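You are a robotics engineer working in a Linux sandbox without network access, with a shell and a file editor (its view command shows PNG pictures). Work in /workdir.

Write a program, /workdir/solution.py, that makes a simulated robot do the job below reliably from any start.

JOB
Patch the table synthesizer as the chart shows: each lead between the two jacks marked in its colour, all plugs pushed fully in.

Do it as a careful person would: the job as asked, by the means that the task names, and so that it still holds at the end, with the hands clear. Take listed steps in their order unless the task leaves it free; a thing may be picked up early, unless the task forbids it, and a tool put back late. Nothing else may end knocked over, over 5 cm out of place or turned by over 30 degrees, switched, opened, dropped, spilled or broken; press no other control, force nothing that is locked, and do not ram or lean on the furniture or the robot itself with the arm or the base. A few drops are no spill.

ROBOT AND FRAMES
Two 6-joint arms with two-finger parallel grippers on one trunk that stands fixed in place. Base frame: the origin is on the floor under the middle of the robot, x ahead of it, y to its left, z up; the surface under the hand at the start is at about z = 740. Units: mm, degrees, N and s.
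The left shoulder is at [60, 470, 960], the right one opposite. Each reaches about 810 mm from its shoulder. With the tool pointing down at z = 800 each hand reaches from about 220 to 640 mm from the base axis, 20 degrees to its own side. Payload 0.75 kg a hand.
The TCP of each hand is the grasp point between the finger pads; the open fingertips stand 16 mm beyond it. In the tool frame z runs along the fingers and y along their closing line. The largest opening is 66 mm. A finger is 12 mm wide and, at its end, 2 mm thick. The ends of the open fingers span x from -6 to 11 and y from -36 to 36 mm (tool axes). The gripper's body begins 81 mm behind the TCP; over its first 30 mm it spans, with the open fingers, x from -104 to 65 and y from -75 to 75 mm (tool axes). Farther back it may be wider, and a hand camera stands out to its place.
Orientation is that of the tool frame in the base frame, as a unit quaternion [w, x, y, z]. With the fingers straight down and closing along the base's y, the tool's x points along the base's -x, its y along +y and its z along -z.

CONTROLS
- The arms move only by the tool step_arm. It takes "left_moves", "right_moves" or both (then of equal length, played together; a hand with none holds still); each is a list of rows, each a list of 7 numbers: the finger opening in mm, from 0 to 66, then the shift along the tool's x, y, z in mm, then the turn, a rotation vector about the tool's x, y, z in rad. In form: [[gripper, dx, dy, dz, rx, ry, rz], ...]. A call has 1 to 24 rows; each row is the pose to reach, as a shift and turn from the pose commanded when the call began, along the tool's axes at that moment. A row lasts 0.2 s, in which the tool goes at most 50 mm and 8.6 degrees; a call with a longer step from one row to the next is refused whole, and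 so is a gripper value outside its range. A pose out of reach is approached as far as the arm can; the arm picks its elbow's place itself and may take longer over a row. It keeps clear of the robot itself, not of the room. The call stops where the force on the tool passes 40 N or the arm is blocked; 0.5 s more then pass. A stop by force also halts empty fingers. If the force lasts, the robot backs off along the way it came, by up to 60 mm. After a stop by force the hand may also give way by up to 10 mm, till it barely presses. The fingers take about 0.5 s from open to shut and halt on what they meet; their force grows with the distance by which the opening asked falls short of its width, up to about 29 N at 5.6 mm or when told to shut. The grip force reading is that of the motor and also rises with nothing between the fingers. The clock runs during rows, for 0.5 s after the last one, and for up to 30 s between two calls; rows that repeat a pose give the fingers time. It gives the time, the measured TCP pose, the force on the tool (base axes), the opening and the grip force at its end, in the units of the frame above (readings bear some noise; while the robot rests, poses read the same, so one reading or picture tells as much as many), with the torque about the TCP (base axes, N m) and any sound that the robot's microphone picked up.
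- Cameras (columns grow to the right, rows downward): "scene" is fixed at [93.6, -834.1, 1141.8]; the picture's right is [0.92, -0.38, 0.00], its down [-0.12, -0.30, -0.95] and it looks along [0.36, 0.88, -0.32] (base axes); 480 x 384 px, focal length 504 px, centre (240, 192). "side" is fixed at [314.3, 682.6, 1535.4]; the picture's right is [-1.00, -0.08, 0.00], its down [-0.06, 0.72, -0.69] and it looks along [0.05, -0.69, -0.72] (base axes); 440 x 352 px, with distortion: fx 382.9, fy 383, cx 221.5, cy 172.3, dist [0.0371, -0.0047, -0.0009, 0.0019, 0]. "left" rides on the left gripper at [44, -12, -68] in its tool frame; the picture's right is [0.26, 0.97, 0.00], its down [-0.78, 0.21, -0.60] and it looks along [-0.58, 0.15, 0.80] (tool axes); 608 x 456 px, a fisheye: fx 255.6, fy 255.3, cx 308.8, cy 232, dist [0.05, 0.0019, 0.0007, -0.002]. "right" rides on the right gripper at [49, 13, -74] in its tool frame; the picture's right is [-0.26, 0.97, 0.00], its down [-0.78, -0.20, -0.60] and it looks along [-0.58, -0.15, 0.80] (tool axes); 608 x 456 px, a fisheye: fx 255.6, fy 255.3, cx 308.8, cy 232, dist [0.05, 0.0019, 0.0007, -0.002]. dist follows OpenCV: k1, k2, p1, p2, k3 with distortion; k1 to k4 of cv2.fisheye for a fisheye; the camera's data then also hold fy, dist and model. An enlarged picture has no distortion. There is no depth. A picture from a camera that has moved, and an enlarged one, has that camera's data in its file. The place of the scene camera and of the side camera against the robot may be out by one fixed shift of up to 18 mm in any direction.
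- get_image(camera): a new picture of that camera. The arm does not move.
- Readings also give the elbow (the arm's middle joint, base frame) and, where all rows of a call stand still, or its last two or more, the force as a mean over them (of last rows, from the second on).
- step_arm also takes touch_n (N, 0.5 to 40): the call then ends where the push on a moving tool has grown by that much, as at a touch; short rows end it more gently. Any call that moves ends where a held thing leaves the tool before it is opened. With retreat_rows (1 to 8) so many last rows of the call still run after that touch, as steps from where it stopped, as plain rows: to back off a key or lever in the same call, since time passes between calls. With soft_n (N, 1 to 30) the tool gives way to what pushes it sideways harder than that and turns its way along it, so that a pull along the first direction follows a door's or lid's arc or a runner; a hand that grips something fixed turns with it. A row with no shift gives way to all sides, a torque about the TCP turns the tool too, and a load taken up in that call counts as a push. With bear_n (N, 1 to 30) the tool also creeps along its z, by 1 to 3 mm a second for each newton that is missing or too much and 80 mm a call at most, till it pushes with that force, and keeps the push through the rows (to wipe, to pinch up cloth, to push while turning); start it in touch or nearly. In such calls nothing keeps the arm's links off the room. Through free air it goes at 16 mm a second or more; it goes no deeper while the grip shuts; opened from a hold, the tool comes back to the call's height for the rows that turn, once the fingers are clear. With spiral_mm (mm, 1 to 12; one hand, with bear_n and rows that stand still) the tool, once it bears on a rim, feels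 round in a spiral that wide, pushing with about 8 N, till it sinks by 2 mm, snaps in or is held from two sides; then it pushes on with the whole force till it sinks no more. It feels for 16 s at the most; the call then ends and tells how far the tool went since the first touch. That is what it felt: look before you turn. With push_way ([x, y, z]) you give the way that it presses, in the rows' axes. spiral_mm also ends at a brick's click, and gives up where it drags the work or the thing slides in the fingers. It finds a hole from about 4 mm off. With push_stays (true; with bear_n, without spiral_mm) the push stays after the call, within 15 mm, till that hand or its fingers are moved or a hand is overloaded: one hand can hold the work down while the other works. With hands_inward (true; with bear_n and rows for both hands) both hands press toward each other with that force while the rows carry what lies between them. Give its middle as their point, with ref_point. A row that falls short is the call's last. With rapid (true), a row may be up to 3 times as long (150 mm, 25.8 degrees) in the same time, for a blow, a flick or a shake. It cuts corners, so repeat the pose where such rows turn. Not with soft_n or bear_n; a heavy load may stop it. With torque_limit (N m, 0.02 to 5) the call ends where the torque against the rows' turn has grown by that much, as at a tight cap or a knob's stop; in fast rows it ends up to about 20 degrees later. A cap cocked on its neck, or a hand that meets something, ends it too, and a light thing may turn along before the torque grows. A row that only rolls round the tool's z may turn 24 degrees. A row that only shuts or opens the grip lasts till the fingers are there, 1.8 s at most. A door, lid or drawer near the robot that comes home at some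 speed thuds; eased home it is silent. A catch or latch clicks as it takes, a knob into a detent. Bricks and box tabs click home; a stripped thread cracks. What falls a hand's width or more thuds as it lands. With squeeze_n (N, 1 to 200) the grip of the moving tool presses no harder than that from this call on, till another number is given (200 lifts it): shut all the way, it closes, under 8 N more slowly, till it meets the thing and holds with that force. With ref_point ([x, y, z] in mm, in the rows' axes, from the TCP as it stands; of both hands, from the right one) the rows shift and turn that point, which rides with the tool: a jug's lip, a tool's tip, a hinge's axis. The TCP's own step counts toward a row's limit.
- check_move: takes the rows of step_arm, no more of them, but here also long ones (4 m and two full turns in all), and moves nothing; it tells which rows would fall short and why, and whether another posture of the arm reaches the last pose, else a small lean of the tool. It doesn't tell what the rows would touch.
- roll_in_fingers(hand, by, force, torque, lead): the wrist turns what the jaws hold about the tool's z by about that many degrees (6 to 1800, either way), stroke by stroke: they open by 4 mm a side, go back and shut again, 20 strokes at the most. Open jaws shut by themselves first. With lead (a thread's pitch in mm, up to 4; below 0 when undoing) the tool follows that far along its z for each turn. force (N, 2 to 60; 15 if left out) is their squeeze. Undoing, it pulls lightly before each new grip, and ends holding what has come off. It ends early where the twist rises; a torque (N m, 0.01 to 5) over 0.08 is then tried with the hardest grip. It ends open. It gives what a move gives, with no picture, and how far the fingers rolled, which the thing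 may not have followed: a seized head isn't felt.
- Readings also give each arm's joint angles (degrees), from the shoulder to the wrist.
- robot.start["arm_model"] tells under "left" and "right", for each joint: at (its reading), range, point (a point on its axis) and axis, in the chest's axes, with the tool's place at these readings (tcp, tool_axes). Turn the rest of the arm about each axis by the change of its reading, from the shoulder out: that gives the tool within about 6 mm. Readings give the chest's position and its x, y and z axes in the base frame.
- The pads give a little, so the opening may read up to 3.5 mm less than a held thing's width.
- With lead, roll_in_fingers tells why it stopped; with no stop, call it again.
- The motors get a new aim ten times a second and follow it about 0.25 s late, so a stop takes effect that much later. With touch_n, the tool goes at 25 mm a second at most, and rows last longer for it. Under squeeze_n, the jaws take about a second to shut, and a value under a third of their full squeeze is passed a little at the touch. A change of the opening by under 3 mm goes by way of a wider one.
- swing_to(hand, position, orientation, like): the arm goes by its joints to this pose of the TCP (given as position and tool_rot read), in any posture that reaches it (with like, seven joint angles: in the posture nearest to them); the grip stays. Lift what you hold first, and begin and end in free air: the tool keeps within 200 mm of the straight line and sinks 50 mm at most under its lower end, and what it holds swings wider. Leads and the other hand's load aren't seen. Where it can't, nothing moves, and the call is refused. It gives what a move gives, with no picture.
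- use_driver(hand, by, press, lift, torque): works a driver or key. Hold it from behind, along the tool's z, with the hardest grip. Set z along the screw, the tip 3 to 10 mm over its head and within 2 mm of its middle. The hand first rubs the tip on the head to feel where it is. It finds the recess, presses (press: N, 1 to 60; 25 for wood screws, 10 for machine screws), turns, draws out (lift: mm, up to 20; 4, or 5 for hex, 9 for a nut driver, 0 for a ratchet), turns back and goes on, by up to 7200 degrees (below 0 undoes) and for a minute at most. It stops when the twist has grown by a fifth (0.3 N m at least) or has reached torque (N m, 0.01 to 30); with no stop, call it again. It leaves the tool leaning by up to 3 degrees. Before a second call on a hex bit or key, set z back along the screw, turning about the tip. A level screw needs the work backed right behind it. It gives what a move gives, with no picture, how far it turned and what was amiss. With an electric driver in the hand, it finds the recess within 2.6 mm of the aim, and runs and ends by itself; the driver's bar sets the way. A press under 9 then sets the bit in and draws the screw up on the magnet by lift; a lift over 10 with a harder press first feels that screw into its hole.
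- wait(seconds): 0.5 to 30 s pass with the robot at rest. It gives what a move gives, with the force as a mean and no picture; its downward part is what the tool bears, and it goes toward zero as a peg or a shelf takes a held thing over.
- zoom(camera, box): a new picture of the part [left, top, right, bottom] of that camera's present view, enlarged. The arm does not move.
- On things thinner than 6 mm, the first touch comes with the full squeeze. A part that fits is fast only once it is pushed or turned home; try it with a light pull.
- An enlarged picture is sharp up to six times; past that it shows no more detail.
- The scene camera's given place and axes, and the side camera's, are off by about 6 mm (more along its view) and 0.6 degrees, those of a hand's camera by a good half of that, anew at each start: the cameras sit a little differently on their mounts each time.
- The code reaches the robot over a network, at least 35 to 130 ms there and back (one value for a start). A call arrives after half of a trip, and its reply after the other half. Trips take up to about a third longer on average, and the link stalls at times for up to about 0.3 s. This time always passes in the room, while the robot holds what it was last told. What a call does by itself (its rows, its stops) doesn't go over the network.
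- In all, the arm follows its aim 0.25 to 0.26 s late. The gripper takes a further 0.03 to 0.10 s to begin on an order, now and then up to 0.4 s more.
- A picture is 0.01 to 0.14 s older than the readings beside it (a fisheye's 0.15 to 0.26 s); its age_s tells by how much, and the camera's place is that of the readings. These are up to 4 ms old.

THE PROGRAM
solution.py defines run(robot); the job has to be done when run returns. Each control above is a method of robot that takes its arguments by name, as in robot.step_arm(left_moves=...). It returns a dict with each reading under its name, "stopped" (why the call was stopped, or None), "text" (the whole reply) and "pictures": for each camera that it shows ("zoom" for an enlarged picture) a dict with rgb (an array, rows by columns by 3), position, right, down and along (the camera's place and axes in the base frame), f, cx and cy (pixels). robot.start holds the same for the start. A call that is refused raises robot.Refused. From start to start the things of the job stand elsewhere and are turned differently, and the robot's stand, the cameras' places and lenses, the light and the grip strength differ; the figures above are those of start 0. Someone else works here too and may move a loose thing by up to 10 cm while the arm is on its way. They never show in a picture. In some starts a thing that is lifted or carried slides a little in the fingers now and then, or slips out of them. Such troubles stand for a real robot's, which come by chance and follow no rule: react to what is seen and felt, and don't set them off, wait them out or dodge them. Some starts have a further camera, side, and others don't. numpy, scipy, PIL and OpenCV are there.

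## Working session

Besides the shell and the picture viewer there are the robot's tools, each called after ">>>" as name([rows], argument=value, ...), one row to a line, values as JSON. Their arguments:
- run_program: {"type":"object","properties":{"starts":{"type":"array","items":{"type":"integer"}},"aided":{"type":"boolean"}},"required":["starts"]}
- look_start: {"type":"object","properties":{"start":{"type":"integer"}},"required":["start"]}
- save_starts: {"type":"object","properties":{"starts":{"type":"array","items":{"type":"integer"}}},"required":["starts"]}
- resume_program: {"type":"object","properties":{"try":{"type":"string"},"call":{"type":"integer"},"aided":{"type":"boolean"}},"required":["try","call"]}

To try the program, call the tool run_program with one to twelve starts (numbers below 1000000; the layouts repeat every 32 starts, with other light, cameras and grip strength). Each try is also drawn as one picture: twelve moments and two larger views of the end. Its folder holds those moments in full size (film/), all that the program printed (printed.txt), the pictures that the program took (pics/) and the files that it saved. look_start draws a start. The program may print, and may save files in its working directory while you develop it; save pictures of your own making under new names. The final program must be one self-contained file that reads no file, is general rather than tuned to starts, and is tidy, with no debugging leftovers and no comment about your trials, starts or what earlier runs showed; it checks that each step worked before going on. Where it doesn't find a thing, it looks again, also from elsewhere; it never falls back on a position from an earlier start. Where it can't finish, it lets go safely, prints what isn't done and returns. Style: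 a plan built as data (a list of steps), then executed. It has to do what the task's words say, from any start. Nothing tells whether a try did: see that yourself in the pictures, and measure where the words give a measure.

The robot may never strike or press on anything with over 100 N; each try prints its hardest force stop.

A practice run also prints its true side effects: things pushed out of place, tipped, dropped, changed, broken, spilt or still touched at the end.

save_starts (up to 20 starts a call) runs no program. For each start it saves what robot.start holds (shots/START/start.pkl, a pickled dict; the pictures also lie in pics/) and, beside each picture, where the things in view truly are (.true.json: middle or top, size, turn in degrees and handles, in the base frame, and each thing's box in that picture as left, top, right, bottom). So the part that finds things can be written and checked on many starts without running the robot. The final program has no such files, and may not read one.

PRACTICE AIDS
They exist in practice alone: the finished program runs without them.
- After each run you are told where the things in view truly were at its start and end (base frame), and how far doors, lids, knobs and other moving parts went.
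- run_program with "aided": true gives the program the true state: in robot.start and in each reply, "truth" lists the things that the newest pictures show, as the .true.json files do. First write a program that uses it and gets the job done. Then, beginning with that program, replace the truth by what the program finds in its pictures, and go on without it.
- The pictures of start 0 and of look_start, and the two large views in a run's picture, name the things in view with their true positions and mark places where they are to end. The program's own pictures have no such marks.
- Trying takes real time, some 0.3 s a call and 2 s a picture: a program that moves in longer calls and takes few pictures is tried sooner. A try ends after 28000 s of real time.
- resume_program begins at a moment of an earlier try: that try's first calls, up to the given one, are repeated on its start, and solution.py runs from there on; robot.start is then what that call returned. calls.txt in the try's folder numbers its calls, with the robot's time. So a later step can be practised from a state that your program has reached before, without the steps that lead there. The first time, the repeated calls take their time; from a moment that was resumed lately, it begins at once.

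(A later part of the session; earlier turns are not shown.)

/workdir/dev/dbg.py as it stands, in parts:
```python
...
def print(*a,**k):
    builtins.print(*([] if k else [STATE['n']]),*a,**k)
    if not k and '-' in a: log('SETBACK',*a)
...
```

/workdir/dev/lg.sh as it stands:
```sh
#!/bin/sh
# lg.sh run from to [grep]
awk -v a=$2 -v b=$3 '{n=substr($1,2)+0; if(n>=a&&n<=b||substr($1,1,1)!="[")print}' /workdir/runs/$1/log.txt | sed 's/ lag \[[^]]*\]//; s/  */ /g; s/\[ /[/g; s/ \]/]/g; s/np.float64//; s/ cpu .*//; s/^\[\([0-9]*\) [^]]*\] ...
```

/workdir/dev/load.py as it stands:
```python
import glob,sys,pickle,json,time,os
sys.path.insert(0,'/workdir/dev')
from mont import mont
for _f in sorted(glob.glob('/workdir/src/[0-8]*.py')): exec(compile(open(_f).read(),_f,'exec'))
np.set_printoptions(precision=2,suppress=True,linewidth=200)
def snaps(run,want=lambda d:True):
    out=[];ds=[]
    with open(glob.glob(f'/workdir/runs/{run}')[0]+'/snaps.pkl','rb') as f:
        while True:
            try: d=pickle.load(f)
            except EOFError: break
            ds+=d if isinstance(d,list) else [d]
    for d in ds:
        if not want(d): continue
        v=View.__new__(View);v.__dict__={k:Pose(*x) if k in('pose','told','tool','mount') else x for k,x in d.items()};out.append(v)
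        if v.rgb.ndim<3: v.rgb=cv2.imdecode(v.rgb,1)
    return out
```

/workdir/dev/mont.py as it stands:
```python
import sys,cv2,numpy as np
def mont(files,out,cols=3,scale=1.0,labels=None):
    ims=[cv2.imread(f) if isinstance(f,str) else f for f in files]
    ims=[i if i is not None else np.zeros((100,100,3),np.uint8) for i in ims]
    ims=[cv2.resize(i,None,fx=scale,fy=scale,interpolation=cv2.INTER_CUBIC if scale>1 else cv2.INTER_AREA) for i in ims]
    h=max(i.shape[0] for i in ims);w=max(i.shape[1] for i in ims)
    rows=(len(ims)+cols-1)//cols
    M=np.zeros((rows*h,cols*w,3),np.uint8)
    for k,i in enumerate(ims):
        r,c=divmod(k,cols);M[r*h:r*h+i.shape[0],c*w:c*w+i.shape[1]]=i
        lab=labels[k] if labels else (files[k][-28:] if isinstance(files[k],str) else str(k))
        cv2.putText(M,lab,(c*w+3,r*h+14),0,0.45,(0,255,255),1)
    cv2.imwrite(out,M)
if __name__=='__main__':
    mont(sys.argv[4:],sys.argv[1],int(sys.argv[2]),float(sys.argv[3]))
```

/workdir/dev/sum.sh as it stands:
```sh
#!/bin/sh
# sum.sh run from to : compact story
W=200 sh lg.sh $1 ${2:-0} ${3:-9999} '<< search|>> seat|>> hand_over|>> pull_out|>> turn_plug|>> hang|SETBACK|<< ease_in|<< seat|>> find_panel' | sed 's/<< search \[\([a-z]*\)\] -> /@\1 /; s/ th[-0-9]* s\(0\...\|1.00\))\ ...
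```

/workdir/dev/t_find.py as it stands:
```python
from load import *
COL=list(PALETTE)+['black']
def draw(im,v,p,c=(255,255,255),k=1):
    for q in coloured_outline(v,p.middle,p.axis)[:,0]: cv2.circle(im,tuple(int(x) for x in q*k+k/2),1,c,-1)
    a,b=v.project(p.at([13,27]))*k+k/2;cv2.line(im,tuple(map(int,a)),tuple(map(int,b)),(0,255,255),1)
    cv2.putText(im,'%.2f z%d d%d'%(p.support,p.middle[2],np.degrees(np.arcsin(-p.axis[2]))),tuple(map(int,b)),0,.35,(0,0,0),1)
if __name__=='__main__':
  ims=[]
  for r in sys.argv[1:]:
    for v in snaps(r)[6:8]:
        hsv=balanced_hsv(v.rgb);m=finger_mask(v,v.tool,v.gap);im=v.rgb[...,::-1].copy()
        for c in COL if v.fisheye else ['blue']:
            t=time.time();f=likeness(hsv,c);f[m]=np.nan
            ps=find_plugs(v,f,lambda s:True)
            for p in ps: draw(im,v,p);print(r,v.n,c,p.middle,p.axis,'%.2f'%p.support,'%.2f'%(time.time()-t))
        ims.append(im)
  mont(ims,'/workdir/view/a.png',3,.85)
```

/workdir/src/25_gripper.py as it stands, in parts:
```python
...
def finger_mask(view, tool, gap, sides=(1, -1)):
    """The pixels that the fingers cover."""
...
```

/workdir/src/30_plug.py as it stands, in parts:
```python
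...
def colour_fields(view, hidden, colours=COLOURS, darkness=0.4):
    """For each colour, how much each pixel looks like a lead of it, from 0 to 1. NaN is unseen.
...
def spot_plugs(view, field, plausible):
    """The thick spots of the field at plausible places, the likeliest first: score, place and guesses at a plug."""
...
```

View /workdir/view/a.png

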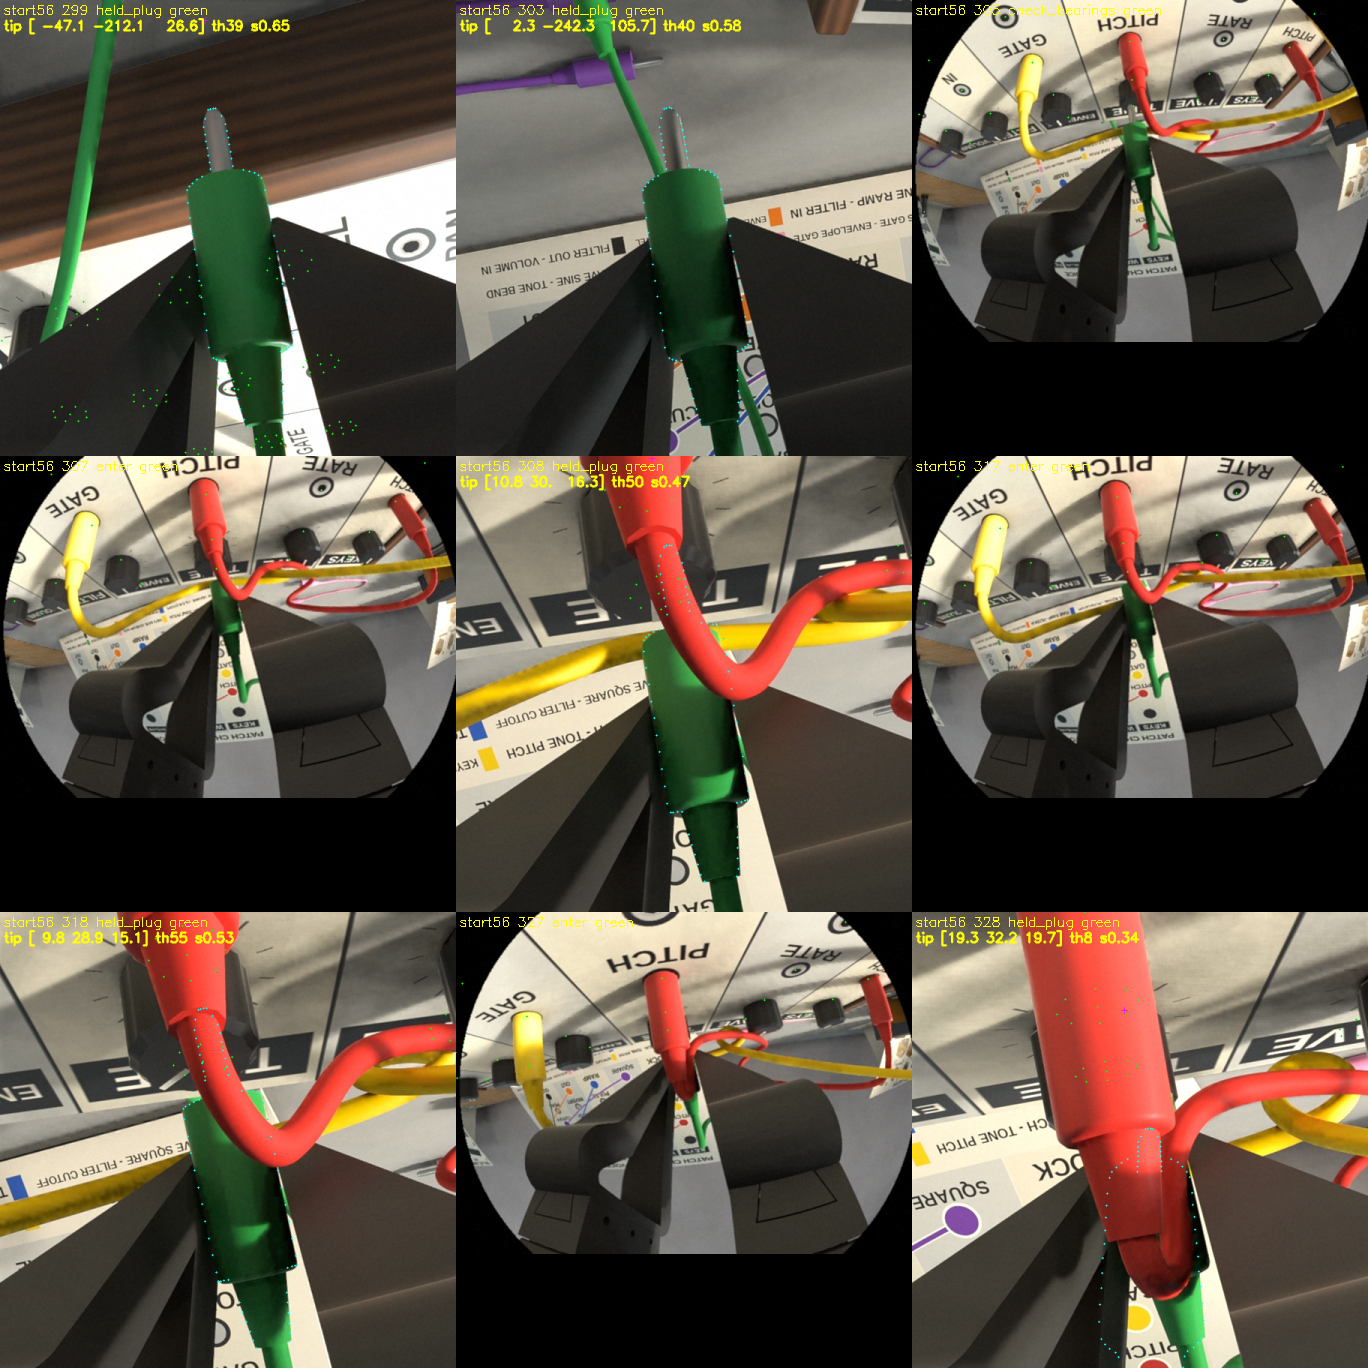

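```bash
cd /workdir/dev; W=200 sh lg.sh 018_start56 0 310 'bearings|find_panel' | sed 's/array//g; s/strain 0.0//'; python3 show.py 018_start56 105-116
```

```text
0 >> find_panel [l]
3 l bearings True [60.9 21.8 -3.2] [1.27 -1.63 -0.3] [50] panel [397.5 -16.7 795.5] 0.36
3 << find_panel [l] -> None
5 l bearings True [0.3 1.2 -0.1] [0.04 -0.33 -0.04] (0.5, 1.5) panel [397.2 -17.4 795.5] 0.81
8 l bearings True [-0. -1.3 1.] [0.25 0.26 0.27] (0.5, 1.5) panel [393.5 -15.3 795.3] 1.02
10 l bearings True [1.5 0.2 -0.6] [-0.09 -0.2 0.2] (0.5, 1.5) panel [391.8 -16.6 795.7] 1.08
12 l bearings True [0. -0.3 0.] [-0.06 -0.07 0.04] (0.5, 1.5) panel [392. -16.1 795.9] 1.07
16 >> find_panel [r]
19 r bearings True [8.6 6.7 -2.9] [-0.04 1.12 -3.92] [50] panel [381.8 -15.9 795.9] 4.14
19 << find_panel [r] -> None
21 r bearings True [0.3 2.2 -0.] [-0.02 -0.02 -0.03] (0.5, 1.5) panel [381.8 -18.8 795.9] 3.85
24 r bearings True [0.4 4.4 0.9] [-0.59 0.18 0.13] (0.5, 1.5) panel [380.8 -23.6 796.1] 1.83
26 r bearings True [1.7 -0.7 -0.] [0.47 0.13 -0.01] (0.5, 1.5) panel [379.1 -22.1 795.8] 1.11
28 r bearings True [0.2 0.3 -0.3] [-0.04 -0.01 0.07] (0.5, 1.5) panel [379. -22.4 795.7] 1.04
48 r bearings True [1.3 -0.3 0.7] [0.26 -0.08 -0.01] (0.5, 1.5) panel [379.6 -21.5 795.1] 0.89
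60 r bearings True [-0.4 0.1 0.1] [0.02 0.02 -0.03] (0.5, 1.5) panel [379.9 -21.4 795.1] 0.84
62 r bearings True [-0.2 -0. 0.] [0.03 0.01 -0.04] (0.5, 1.5) panel [380. -21.4 795.1] 0.83
87 r bearings True [-0.3 -0.4 -0.1] [-0.01 -0. 0.02] (0.5, 1.5) panel [380.5 -21.3 795.] 0.76
89 r bearings True [-0. 0.1 0.2] [0.01 0.01 0.05] (0.5, 1.5) panel [380.4 -21.3 795.] 0.74
111 l bearings False [0. 0. 0.] [0. 0. 0.] (0.5, 1.5) panel [380.4 -21.3 795.] 0.74
111 >> find_panel [l]
113 l bearings True [-11.4 -3.8 -0.3] [-0.02 -0.01 -0.15] [50] panel [390.5 -17.9 795.1] 0.74
113 << find_panel [l] -> None
126 l bearings True [1.7 0.9 1.1] [0.04 0.01 0.05] (0.5, 1.5) panel [389.3 -18.8 794.9] 0.73
128 l bearings True [-0.1 -0.1 0.3] [-0.03 -0.02 0.1] (0.5, 1.5) panel [389.3 -18.8 794.8] 0.7
154 l bearings True [-0.9 -0.1 -0.7] [-0.02 -0.03 -0.11] (0.5, 1.5) panel [390. -19. 794.7] 0.86
156 l bearings True [0.1 -0.1 -0.7] [0.01 -0.02 -0.04] (0.5, 1.5) panel [390. -19. 794.6] 0.86
167 l bearings True [-0. -0.8 0.7] [-0.19 0.09 0.01] (0.5, 1.5) panel [389.9 -18.1 794.4] 0.91
177 l bearings True [-0.4 -0.4 0.5] [-0.12 0.01 -0.09] (0.5, 1.5) panel [390.2 -17.9 794.4] 0.89
181 l bearings True [-0.3 0.3 -0.] [0.07 0.03 0.06] (0.5, 1.5) panel [390.4 -17.9 794.4] 0.9
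185 r bearings False [0. 0. 0.] [0. 0. 0.] (0.5, 1.5) panel [390.4 -17.9 794.4] 0.9
187 r bearings True [-54.8 6.5 -0.4] [-0.13 -0.04 0.31] (0.5, 1.5) panel [417.3 -0.3 794.3] 4.1
190 r bearings True [1.2 -2.1 -0.2] [-0.01 -0.04 -0.36] (0.5, 1.5) panel [416.9 -0.1 794.5] 4.04
207 l bearings True [0.6 -1. 0.3] [-0.07 -0.04 0.08] (0.5, 1.5) panel [416.5 0.4 794.4] 4.07
218 l bearings True [0. -0.4 0.4] [-0.11 -0.03 -0.08] (0.5, 1.5) panel [416.4 0.6 794.4] 4.09
235 l bearings True [-0.1 -0.2 0.3] [-0.03 0.01 0.14] (0.5, 1.5) panel [416.4 0.7 794.3] 4.05
240 l bearings True [-0.1 0. 0.4] [-0.03 -0. -0.1] (0.5, 1.5) panel [416.4 0.7 794.4] 4.09
245 r bearings True [0.2 -0.7 0.4] [-0.02 -0.02 -0.11] (0.5, 1.5) panel [416.6 1. 794.3] 4.12
252 r bearings False [0. 0. 0.] [0. 0. 0.] (0.5, 1.5) panel [416.6 1. 794.3] 4.12
263 r bearings True [-0.3 -0. 0.3] [0.01 0.03 -0.05] (0.5, 1.5) panel [416.7 1.1 794.3] 4.15
267 l bearings True [-0.1 0.1 0.4] [-0.08 -0.01 0.05] (0.5, 1.5) panel [416.8 1. 794.3] 4.12
270 r bearings False [0. 0. 0.] [0. 0. 0.] (0.5, 1.5) panel [416.8 1. 794.3] 4.12
293 r bearings True [0.5 -0.1 -0.2] [-0.03 -0.04 0.02] (0.5, 1.5) panel [416.6 1. 794.4] 4.1
305 r bearings True [0.2 -0.8 0.2] [0.12 -0.02 0.13] (0.5, 1.5) panel [416.4 1.3 794.4] 4.03
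307 r bearings True [-2.1 -0.4 0.4] [0.23 0.08 -0.8] (0.5, 1.5) panel [418.3 2.5 794.5] 4.58
```

View /workdir/view/a.png

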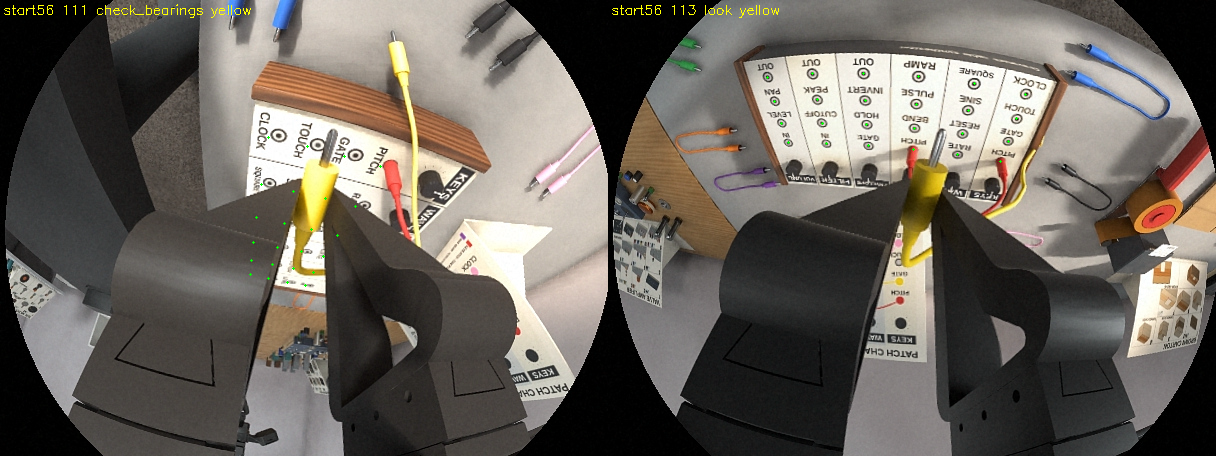

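```bash
cd /workdir/dev; W=200 sh lg.sh 018_start56 164 230 | sed 's/array//g; s/strain 0.0//' | grep -v "grasp \[r" | head -70; python3 show.py 018_start56 164-176
```

```text
164 l move [3.2 -22.6 116.3] err [0.1 1.6 1.] [-0.1 -0.4 0.] F [-0.9, 1.0, -2.8] gap 20.8 0.0  {'pace': 25}
164 << seat [l, Plug([6.5 -0. 5.8] [0.56 -0.03 0.83] th34 s0.65), 12, yellow] -> None
164 << plug_in [yellow] -> None
165 >> plug_in [pink]
165 >> search [pink]
166 l move [156.7 194.1 191.9] err [0. 0.5 0.4] [-0.4 0.4 0.] F [-6.4, 3.6, -1.1] gap 66.0 0.0  {'rest': 1, 'opening': 66}
167 l bearings True [-0. -0.8 0.7] [-0.19 0.09 0.01] (0.5, 1.5) panel [389.9 -18.1 794.4] 0.91
168 l move [36. 292.2 142.3] err [-0.2 0.5 -0.8] [-0.4 0.1 -0.2] F [2.0, -0.8, 1.7] gap 66.0 0.0  {'rest': 1, 'opening': 66}
170 << plugs_near [l, [273.5 311.75 -49.5], pink] -> []
171 l move [37.7 433.6 170.6] err [1.5 0.9 -2.3] [-0.8 -0.4 -0.1] F [4.8, -0.8, 0.4] gap 66.0 0.0  {'rest': 1, 'opening': 66}
174 l move [32.9 227.9 141.4] err [-0.9 -0.3 1.3] [0. 0.2 -0.1] F [1.2, 0.4, 2.4] gap 66.0 0.1  {'rest': 1, 'opening': 66}
176 l move [23.2 83.3 179.3] err [-0.2 -0.6 -1.8] [0.5 -0.1 -0.1] F [-4.3, 5.9, -2.6] gap 66.0 0.0  {'rest': 1, 'opening': 66}
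177 l bearings True [-0.4 -0.4 0.5] [-0.12 0.01 -0.09] (0.5, 1.5) panel [390.2 -17.9 794.4] 0.89
178 l move [-86.5 207.6 139.] err [1.4 -0.4 -5.] [0.8 0. 0.3] F [1.8, -2.0, 2.2] gap 66.0 0.1  {'rest': 1, 'opening': 66}
180 l move [-119. 103.5 139.9] err [-0.9 -0.4 -0.3] [0.3 -0.4 0.2] F [-0.8, 0.1, 2.6] gap 66.0 0.0  {'rest': 1, 'opening': 66}
181 l bearings True [-0.3 0.3 -0.] [0.07 0.03 0.06] (0.5, 1.5) panel [390.4 -17.9 794.4] 0.9
182 << plugs_near [l, [290.4 178.32 -49.5], pink] -> []
183 l move [-45.3 468.1 178.9] err [0.8 0.1 -5.8] [-1.2 0.4 -0.1] F [-3.3, -0.2, -1.6] gap 66.0 0.0  {'rest': 1}
184 r move [23.7 -84. 179.9] err [1.2 0.8 -4.2] [-0.4 0.4 -0.2] F [-4.8, -5.3, -2.3] gap 65.4 0.0  {'rest': 1, 'opening': 66}
185 r bearings False [0. 0. 0.] [0. 0. 0.] (0.5, 1.5) panel [390.4 -17.9 794.4] 0.9
186 r move [156. -193.8 191.9] err [-0.5 0.9 -2.6] [0.1 0.2 -0.2] F [-7.2, -4.3, -3.5] gap 65.4 0.0  {'rest': 1, 'opening': 66}
187 r bearings True [-54.8 6.5 -0.4] [-0.13 -0.04 0.31] (0.5, 1.5) panel [417.3 -0.3 794.3] 4.1
188 << plugs_near [r, [245.8 -146.19 -49.5], pink] -> []
189 r move [-119.6 -107. 137.6] err [-0.3 -2. -5.4] [-0.9 -0.1 0.1] F [0.9, 2.7, 0.5] gap 65.4 0.1  {'rest': 1, 'opening': 66}
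190 r bearings True [1.2 -2.1 -0.2] [-0.01 -0.04 -0.36] (0.5, 1.5) panel [416.9 -0.1 794.5] 4.04
191 r move [33.5 -229.7 142.7] err [-1.3 -0.5 -0.4] [0.6 0.5 0.2] F [0.7, 0.3, 1.1] gap 65.4 0.1  {'rest': 1, 'opening': 66}
193 << plugs_near [r, [250.93 -135.64 -49.5], pink] -> []
195 r move [33.6 -291. 146.6] err [-1.5 0.7 0.4] [0.3 0.2 0.1] F [0.8, -0.2, 1.1] gap 65.4 0.1  {'rest': 1, 'opening': 66}
197 r move [-86.2 -209.9 145.8] err [1.3 -1. -1.3] [-0.2 0. -0.2] F [0.3, 0.0, 2.8] gap 65.4 0.0  {'rest': 1, 'opening': 66}
199 << plugs_near [r, [290.26 75.74 -49.5], pink] -> []
200 r move [34.9 -432. 174.7] err [-0.3 0.7 -1.2] [0.9 0.1 0.1] F [-5.1, -1.2, -2.8] gap 65.4 0.0  {'rest': 1, 'opening': 66}
201 << search [pink] -> None
201 SETBACK patch pink - no loose plug was found within reach
202 >> recover [pink]
203 r move [34.6 -431.4 175.2] err [-0.3 0.6 0.4] [0.2 0.2 -0.2] F [-0.8, -0.5, -1.0] gap 65.4 0.1  
204 r move [35.8 -431.5 172.6] err [1. 0.3 -2.1] [0.7 0.2 0.] F [7.1, -0.2, 1.0] gap 65.4 0.1  
204 << recover [pink] -> None
204 >> plug_in [pink]
204 >> search [pink]
205 r move [-109.7 -442. 183.6] err [1.6 0.6 -0.9] [0.1 -0. 0.3] F [5.4, 0.5, 0.8] gap 65.4 0.0  {'rest': 1}
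206 l move [156.3 194.3 191.7] err [-0.4 0.6 0.2] [-0. 0.4 -0.1] F [-7.7, 4.7, -3.3] gap 66.0 0.0  {'rest': 1, 'opening': 66}
207 l bearings True [0.6 -1. 0.3] [-0.07 -0.04 0.08] (0.5, 1.5) panel [416.5 0.4 794.4] 4.07
208 l move [37.1 290. 143.] err [1. -1.6 -0.2] [-0.4 -0.1 0.1] F [0.0, -1.6, 1.8] gap 66.0 0.1  {'rest': 1, 'opening': 66}
210 << plugs_near [l, [306.4 269.8 -49.5], pink] -> [Plug([299.9 177. -49.4] [0.11 0.99 -0.01] th96 s0.48)]
211 l move [35.8 434.5 175.1] err [-0.3 1.7 2.3] [-0.4 -0.2 0.1] F [4.4, -0.4, 1.0] gap 66.0 0.1  {'rest': 1, 'opening': 66}
214 l move [33.4 227.4 140.6] err [-0.6 -0.9 0.4] [0.3 -0.2 -0.2] F [0.7, -0.3, 3.3] gap 66.0 0.0  {'rest': 1, 'opening': 66}
216 << plugs_near [l, [307.45 276.11 -49.5], pink] -> []
217 l move [22. 83.5 179.5] err [-1.4 -0.5 -1.7] [0.7 -0.2 -0.1] F [-5.0, 7.1, -2.1] gap 66.0 0.1  {'rest': 1, 'opening': 66}
218 l bearings True [0. -0.4 0.4] [-0.11 -0.03 -0.08] (0.5, 1.5) panel [416.4 0.6 794.4] 4.09
219 << plugs_near [l, [303.07 164.38 -49.5], pink] -> [Plug([297.6 173.7 -43.] [0.39 -0.81 -0.43] th138 s0.83)]
219 << grasp [l, Plug([297.6 173.7 -43.] [0.39 -0.81 -0.43] th138 s0.83)] -> [4.4, Pose([295. 181. -36.] z[0.61 -0.19 -0.77])]
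219 << search [pink] -> [l, Plug([297.6 173.7 -43.] [0.39 -0.81 -0.43] th138 s0.83)]
219 >> pick [l, Plug([297.6 173.7 -43.] [0.39 -0.81 -0.43] th138 s0.83), pink]
219 << grasp [l, Plug([297.6 173.7 -43.] [0.39 -0.81 -0.43] th138 s0.83)] -> [4.4, Pose([295. 181. -36.] z[0.61 -0.19 -0.77])]
220 l move [282. 181.7 -19.1] err [0.2 -0.1 0.5] [-0.3 0.5 0.2] F [-3.5, 1.6, 3.5] gap 31.9 0.1 strain 0.2 {'rest': 1, 'opening': 32}
221 << plugs_near [l, [297.58 173.67 -43.01], pink] -> [Plug([304. 175.2 -50.7] [-0.1 -0.99 -0.01] th-93 s0.85), Plug([266.8 179.1 -49.9] [-0.12 -0.99 0.02] th-79 s0.46)]
221 << sight [l, Plug([297.6 173.7 -43.] [0.39 -0.81 -0.43] th138 s0.83), pink] -> Plug([304. 175.2 -50.7] [-0.1 -0.99 -0.01] th-93 s0.85)
221 << grasp [l, Plug([304. 175.2 -50.7] [-0.1 -0.99 -0.01] th-93 s0.85)] -> [23.8, Pose([295. 179. -39.] z[0.74 0. -0.67])]
222 l move [279.8 175.4 -26.4] err [0.2 -0.9 -1.2] [-0.1 -0.1 0.2] F [-6.1, 3.1, 3.1] gap 31.9 0.1  {'rest': 1, 'opening': 32}
223 << plugs_near [l, [304. 175.17 -50.75], pink] -> [Plug([304.5 174.9 -51.] [-0.11 -0.99 0.] th-89 s0.92), Plug([266.7 178.5 -49.8] [-0.12 -0.99 0.01] th-86 s0.44)]
223 << sight [l, Plug([304. 175.2 -50.7] [-0.1 -0.99 -0.01] th-93 s0.85), pink] -> Plug([304.5 174.9 -51.] [-0.11 -0.99 0.] th-89 s0.92)
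223 << grasp [l, Plug([304.5 174.9 -51.] [-0.11 -0.99 0.] th-89 s0.92)] -> [25.3, Pose([296. 179. -39.] z[0.74 0. -0.67])]
224 l move [290.6 176.8 -35.7] err [0.1 0.8 -0.7] [-0. 0.1 -0.] F [-7.0, 4.4, 1.7] gap 21.1 0.2  {'opening': 21, 'pace': 12}
225 l move [305.6 175.3 -43.2] err [1.7 -0.7 3.7] [-0.2 -0.2 0.1] F [-6.8, 5.0, 4.6] gap 20.8 0.1 strain 1.5 {'pace': 8, 'push': ([0., 0., 0.])}
226 l move [305.5 175.2 -43.6] err [1.6 -0.8 3.3] [-0.2 -0.1 0.2] F [1.1, -0.2, 7.1] gap 20.1 0.0 strain 1.6 {'pace': 8, 'push': ([-1.71, 0.76, -2.])}
227 l move [302.2 176.1 -53.4] err [0. 0. 0.] [0. 0. 0.] F [-2.2, 1.5, 3.3] gap 0.0 24.1 strain 2.9 {'opening': 0, 'squeeze_n': 200}
227 SETBACK patch pink - the fingers stand 0.0 mm apart, which is not a plug
228 >> recover [pink]
229 l move [302.3 175.5 -52.7] err [0.1 -0.7 0.7] [-0.1 0.1 0.1] F [-2.7, 3.3, -0.1] gap 0.0 24.3 strain 2.9 {'push': ([0., 0., 0.])}
230 l move [306.2 174.9 -44.9] err [0. 0. 0.] [0. 0. 0.] F [-1.4, 2.6, 2.7] gap 20.5 0.0 strain 2.3 {'opening': 21}
```

View /workdir/view/a.png

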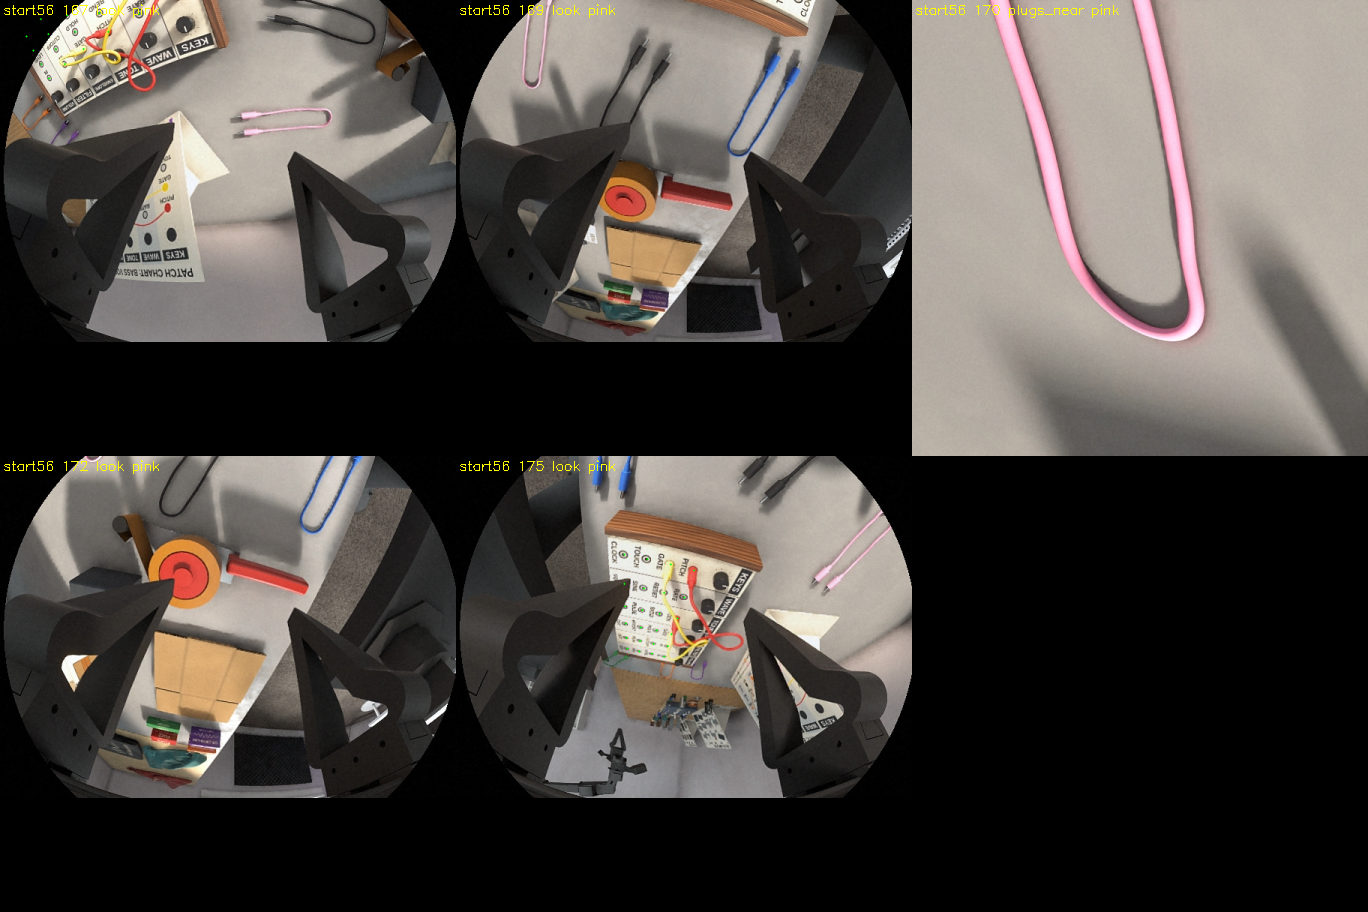

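```bash
cd /workdir/dev; cat fld.py; cat > t_p.py <<'EOF'
from load import *
ims=[]
for v in snaps('018_start56',lambda d:d['n'] in(167,210,221,223)):
    hid=finger_mask(v,v.tool,v.gap)
    f=colour_fields(v,hid,['pink'])['pink']
    print(v.n,[(round(s,2),p.round()) for s,p,_ in spot_plugs(v,f,lambda p:True)])
    a=v.rgb[...,::-1];b=cv2.cvtColor(np.uint8(np.nan_to_num(f,nan=.3)*255),cv2.COLOR_GRAY2BGR)
    if v.fisheye:
        a,b=[cv2.resize(x[110:224,290:442],None,fx=4,fy=4,interpolation=0) for x in(a,b)]
        print(v.rgb[150:182,325])
    ims+=[a,b]
mont(ims,'/workdir/view/a.png',4,.7)
EOF
python3 t_p.py
```

```text
# fld.py run colour n... : picture and colour field with spots
from load import *
run,c=sys.argv[1:3];ns=list(map(int,sys.argv[3:]));ims=[];labs=[]
for v in snaps(run,lambda d:d['n'] in ns):
    hid=finger_mask(v,v.pose@v.mount.inverse(),v.gap)|~v.shows(np.stack(np.indices(v.rgb.shape[:2])[::-1],-1))
    f=colour_fields(v,hid,[c])[c];g=cv2.cvtColor(np.uint8(np.nan_to_num(f,nan=.3)*255),cv2.COLOR_GRAY2BGR)
    for s,p,_ in spot_plugs(v,f,lambda p:-230<p[0]<320 and abs(p[1])<520):
        u=tuple(int(x) for x in v.project(p));cv2.circle(g,u,9,(0,0,255),1);cv2.putText(g,'%.2f'%s,u,0,.4,(0,255,0))
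    ims+=[v.rgb[...,::-1].copy(),g];labs+=[str(v.n)]*2
mont(ims,'/workdir/view/a.png',2 if len(ns)<3 else 4,1.2 if len(ns)<3 else .8,labs)
167 [(np.float32(0.48), array([310., 235., -50.]))]
[[217 187 200]
 [243 207 229]
 [240 218 236]
 [250 226 244]
 [246 221 241]
 [251 219 243]
 [247 202 228]
 [231 175 198]
 [171 122 138]
 [142 105 113]
 [139 120 117]
 [143 129 123]
 [153 142 134]
 [169 160 150]
 [183 173 163]
 [187 177 167]
 [186 176 166]
 [183 173 163]
 [179 166 158]
 [172 161 153]
 [168 157 149]
 [166 150 143]
 [167 144 142]
 [188 163 167]
 [191 168 176]
 [179 162 173]
 [187 172 180]
 [189 172 181]
 [154 130 138]
 [139 109 114]
 [129 100 103]
 [113  94  91]]
210 [(np.float32(0.55), array([295., 173., -49.])), (np.float32(0.43), array([267., 206., -49.])), (np.float32(0.42), array([305., 175., -49.])), (np.float32(0.41), array([307., 254., -49.])), (np.float32(0.4), array([312., 307., -49.])), (np.float32(0.39), array([269., 278., -49.])), (np.float32(0.39), array([267., 263., -49.])), (np.float32(0.39), array([267., 250., -49.])), (np.float32(0.38), array([310., 292., -49.])), (np.float32(0.38), array([308., 283., -49.])), (np.float32(0.38), array([307., 263., -49.])), (np.float32(0.38), array([303., 202., -49.]))]
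221 [(np.float32(0.85), array([266., 172., -50.])), (np.float32(0.85), array([303., 169., -50.])), (np.float32(0.83), array([306., 179., -50.]))]
223 [(np.float32(0.95), array([302., 168., -49.])), (np.float32(0.45), array([263., 169., -49.]))]
```

View /workdir/view/a.png

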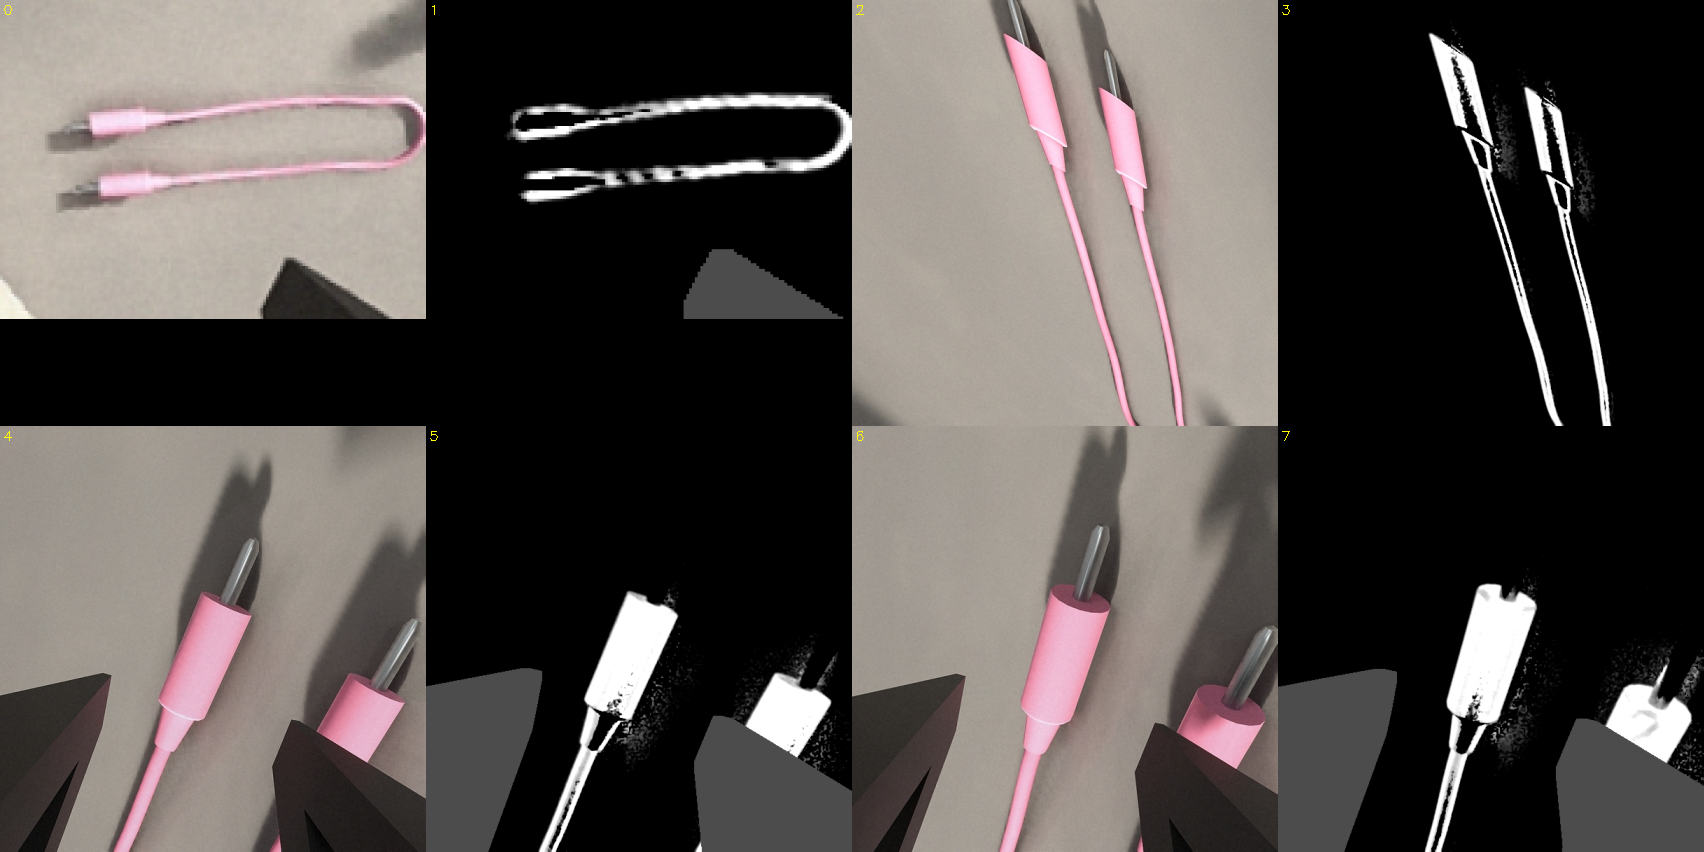

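```bash
cd /workdir/dev; sh sum.sh 018_start38;  W=200 sh lg.sh 018_start38 0 900 'bearings|find_panel' | awk '/False|find_panel/ || /\[50\]/ {print}' | head -60
```

```text
0 FINDPANEL 16 FINDPANEL
39 @red [r, [-4.7 -242 -48] [-0.16 0.98 -0.07] 0.91 turn hang 59 seat8r th39 T OK
77 @red [r, [59 -195 -20] [-0.2 -0.6 -0.77] 0.84 86 RELAY T 98 pull5l 104 SETBACK patch red - the fingers stand 4.5 mm apart, which is not a plug
113 @red [l, [-10 83 26] [-0.26 0.04 -0.97] 0.83 122 seat0l th38 F 137 SETBACK patch red - the plug lies askew in the fingers
149 @red [l, [16 27 10] [-0.01 0. -1.] 0.75 158 seat0l th29 159 SETBACK patch red - the left hand was stopped on its way
170 @red [l, [7.9 35 11] [-0.02 0. -1.] 0.72 179 seat0l th34 180 SETBACK patch red - the left hand was stopped on its way
190 @yellow [l, [-53 249 -48] [0.34 -0.94 -0.07] 0.66 turn 200 FINDPANEL hang 213 seat1l th40 T OK
229 @yellow [l, [79 234 -38] [-0.19 0.78 -0.59] 0.91 239 SETBACK patch yellow - the plug is out of reach
245 @yellow [l, [78 234 -39] [-0.2 0.8 -0.57] 0.93 turn 261 seat12l th39 T OK
277 @pink [l, [179 255 -48] [0.16 -0.99 -0.07] 0.89 turn hang 297 seat5l th47 T OK
313 @pink [l, [69 233 -40] [-0.44 0.73 -0.52] 0.95 turn 329 seat3l th39 T OK
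347 @green [r, [-73 -278 -48] [0.21 0.98 0.08] 0.92 turn turn 371 SETBACK patch green - the plug lies askew in the fingers
386 @green [r, [-8.4 -234 -48] [-0.93 0.36 -0.06] 0.60 turn hang 410 seat9r th40 T OK
425 @green [r, [40 -189 -33] [-0.2 -0.59 -0.78] 0.87 turn 443 seat6r th40 T OK
460 @blue [l, [-82 253 -46] [0.29 -0.93 -0.21] 0.89 turn hang 480 seat11l th38 T OK
496 @blue [l, [32 217 -36] [-0.01 0.74 -0.68] 0.91 504 seat16l th45 F F F F T 560 SETBACK patch blue - the left hand was stopped on its way
574 @blue [r, [35 -83 14] [0.01 0.09 -1.] 0.63 579 SETBACK patch blue - the plug is not where it was seen
586 @blue [r, [69 -74 12] [-0.02 -0.01 -1.] 0.83 598 seat16r th35 599 SETBACK patch blue - the right hand was stopped on its way
608 @blue [r, [51 -82 27] [-0.03 -0.06 -1.] 0.85 617 seat16r th24 F F T OK
655 @purple [r, [210 -236 -48] [0.38 0.92 -0.08] 0.90 turn 666 FINDPANEL hang 679 seat17r th22 T OK
696 @purple [r, [14 -211 -37] [-0.55 -0.52 -0.66] 0.95 705 seat7r th40 F 720 SETBACK patch purple - the fingers stand 7.6 mm apart, which is not a plug
736 @purple None 736 pull17r hang 743 SETBACK patch purple - the lead could not be lifted
754 @purple [r, [10 -81 11] [-0.01 -0.06 -1.] 0.92 hang 763 SETBACK patch purple - the lead could not be lifted
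772 @purple [r, [10 -81 12] [0.01 -0.08 -1.] 0.94 hang 782 SETBACK patch purple - the lead could not be lifted
792 @black [l, [90 257 -48] [0.49 -0.86 -0.12] 0.88 turn 808 RELAY hang T 825 pull7r hang 835 SETBACK patch black - the lead could not be lifted
866 @black [r, [-18 -138 26] [0.08 -0.08 -0.99] 0.64 868 SETBACK patch black - the plug is not where it was seen 
0 >> find_panel [l]
3 l bearings True [-44.6 5.8 -4.6] [1.95 -0.47 -1.77] [50] panel [493.8 -0.8 795.5] 1.07
3 << find_panel [l] -> None
16 >> find_panel [r]
19 r bearings True [-12.5 3.6 -0.9] [-3.78 -3.65 3.13] [50] panel [514.8 -7.6 795.1] 1.46
19 << find_panel [r] -> None
169 l bearings False [0. 0. 0.] [0. 0. 0.] (0.5, 1.5) panel [516.4 -8.2 795.7] 1.51
200 l bearings False [0. 0. 0.] [0. 0. 0.] (0.5, 1.5) panel [516.4 -8.2 795.7] 1.51
200 >> find_panel [l]
202 l bearings True [44.5 -4.6 0.2] [-0.04 -0.03 -2.48] [50] panel [473.8 1.3 795.7] 3.97
202 << find_panel [l] -> None
584 r bearings False [0. 0. 0.] [0. 0. 0.] (0.5, 1.5) panel [473. -0.8 795.7] 3.71
654 r bearings False [0. 0. 0.] [0. 0. 0.] (0.5, 1.5) panel [477.7 2.4 795.8] 2.77
666 r bearings False [0. 0. 0.] [0. 0. 0.] (0.5, 1.5) panel [477.7 2.4 795.8] 2.77
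666 >> find_panel [r]
668 r bearings True [-5.3 -13.6 0.1] [0.11 0.04 4.12] [50] panel [486. 6.3 795.8] -1.32
668 << find_panel [r] -> None
856 r bearings False [0. 0. 0.] [0. 0. 0.] (0.5, 1.5) panel [482.2 1.7 796.1] -2.78
```

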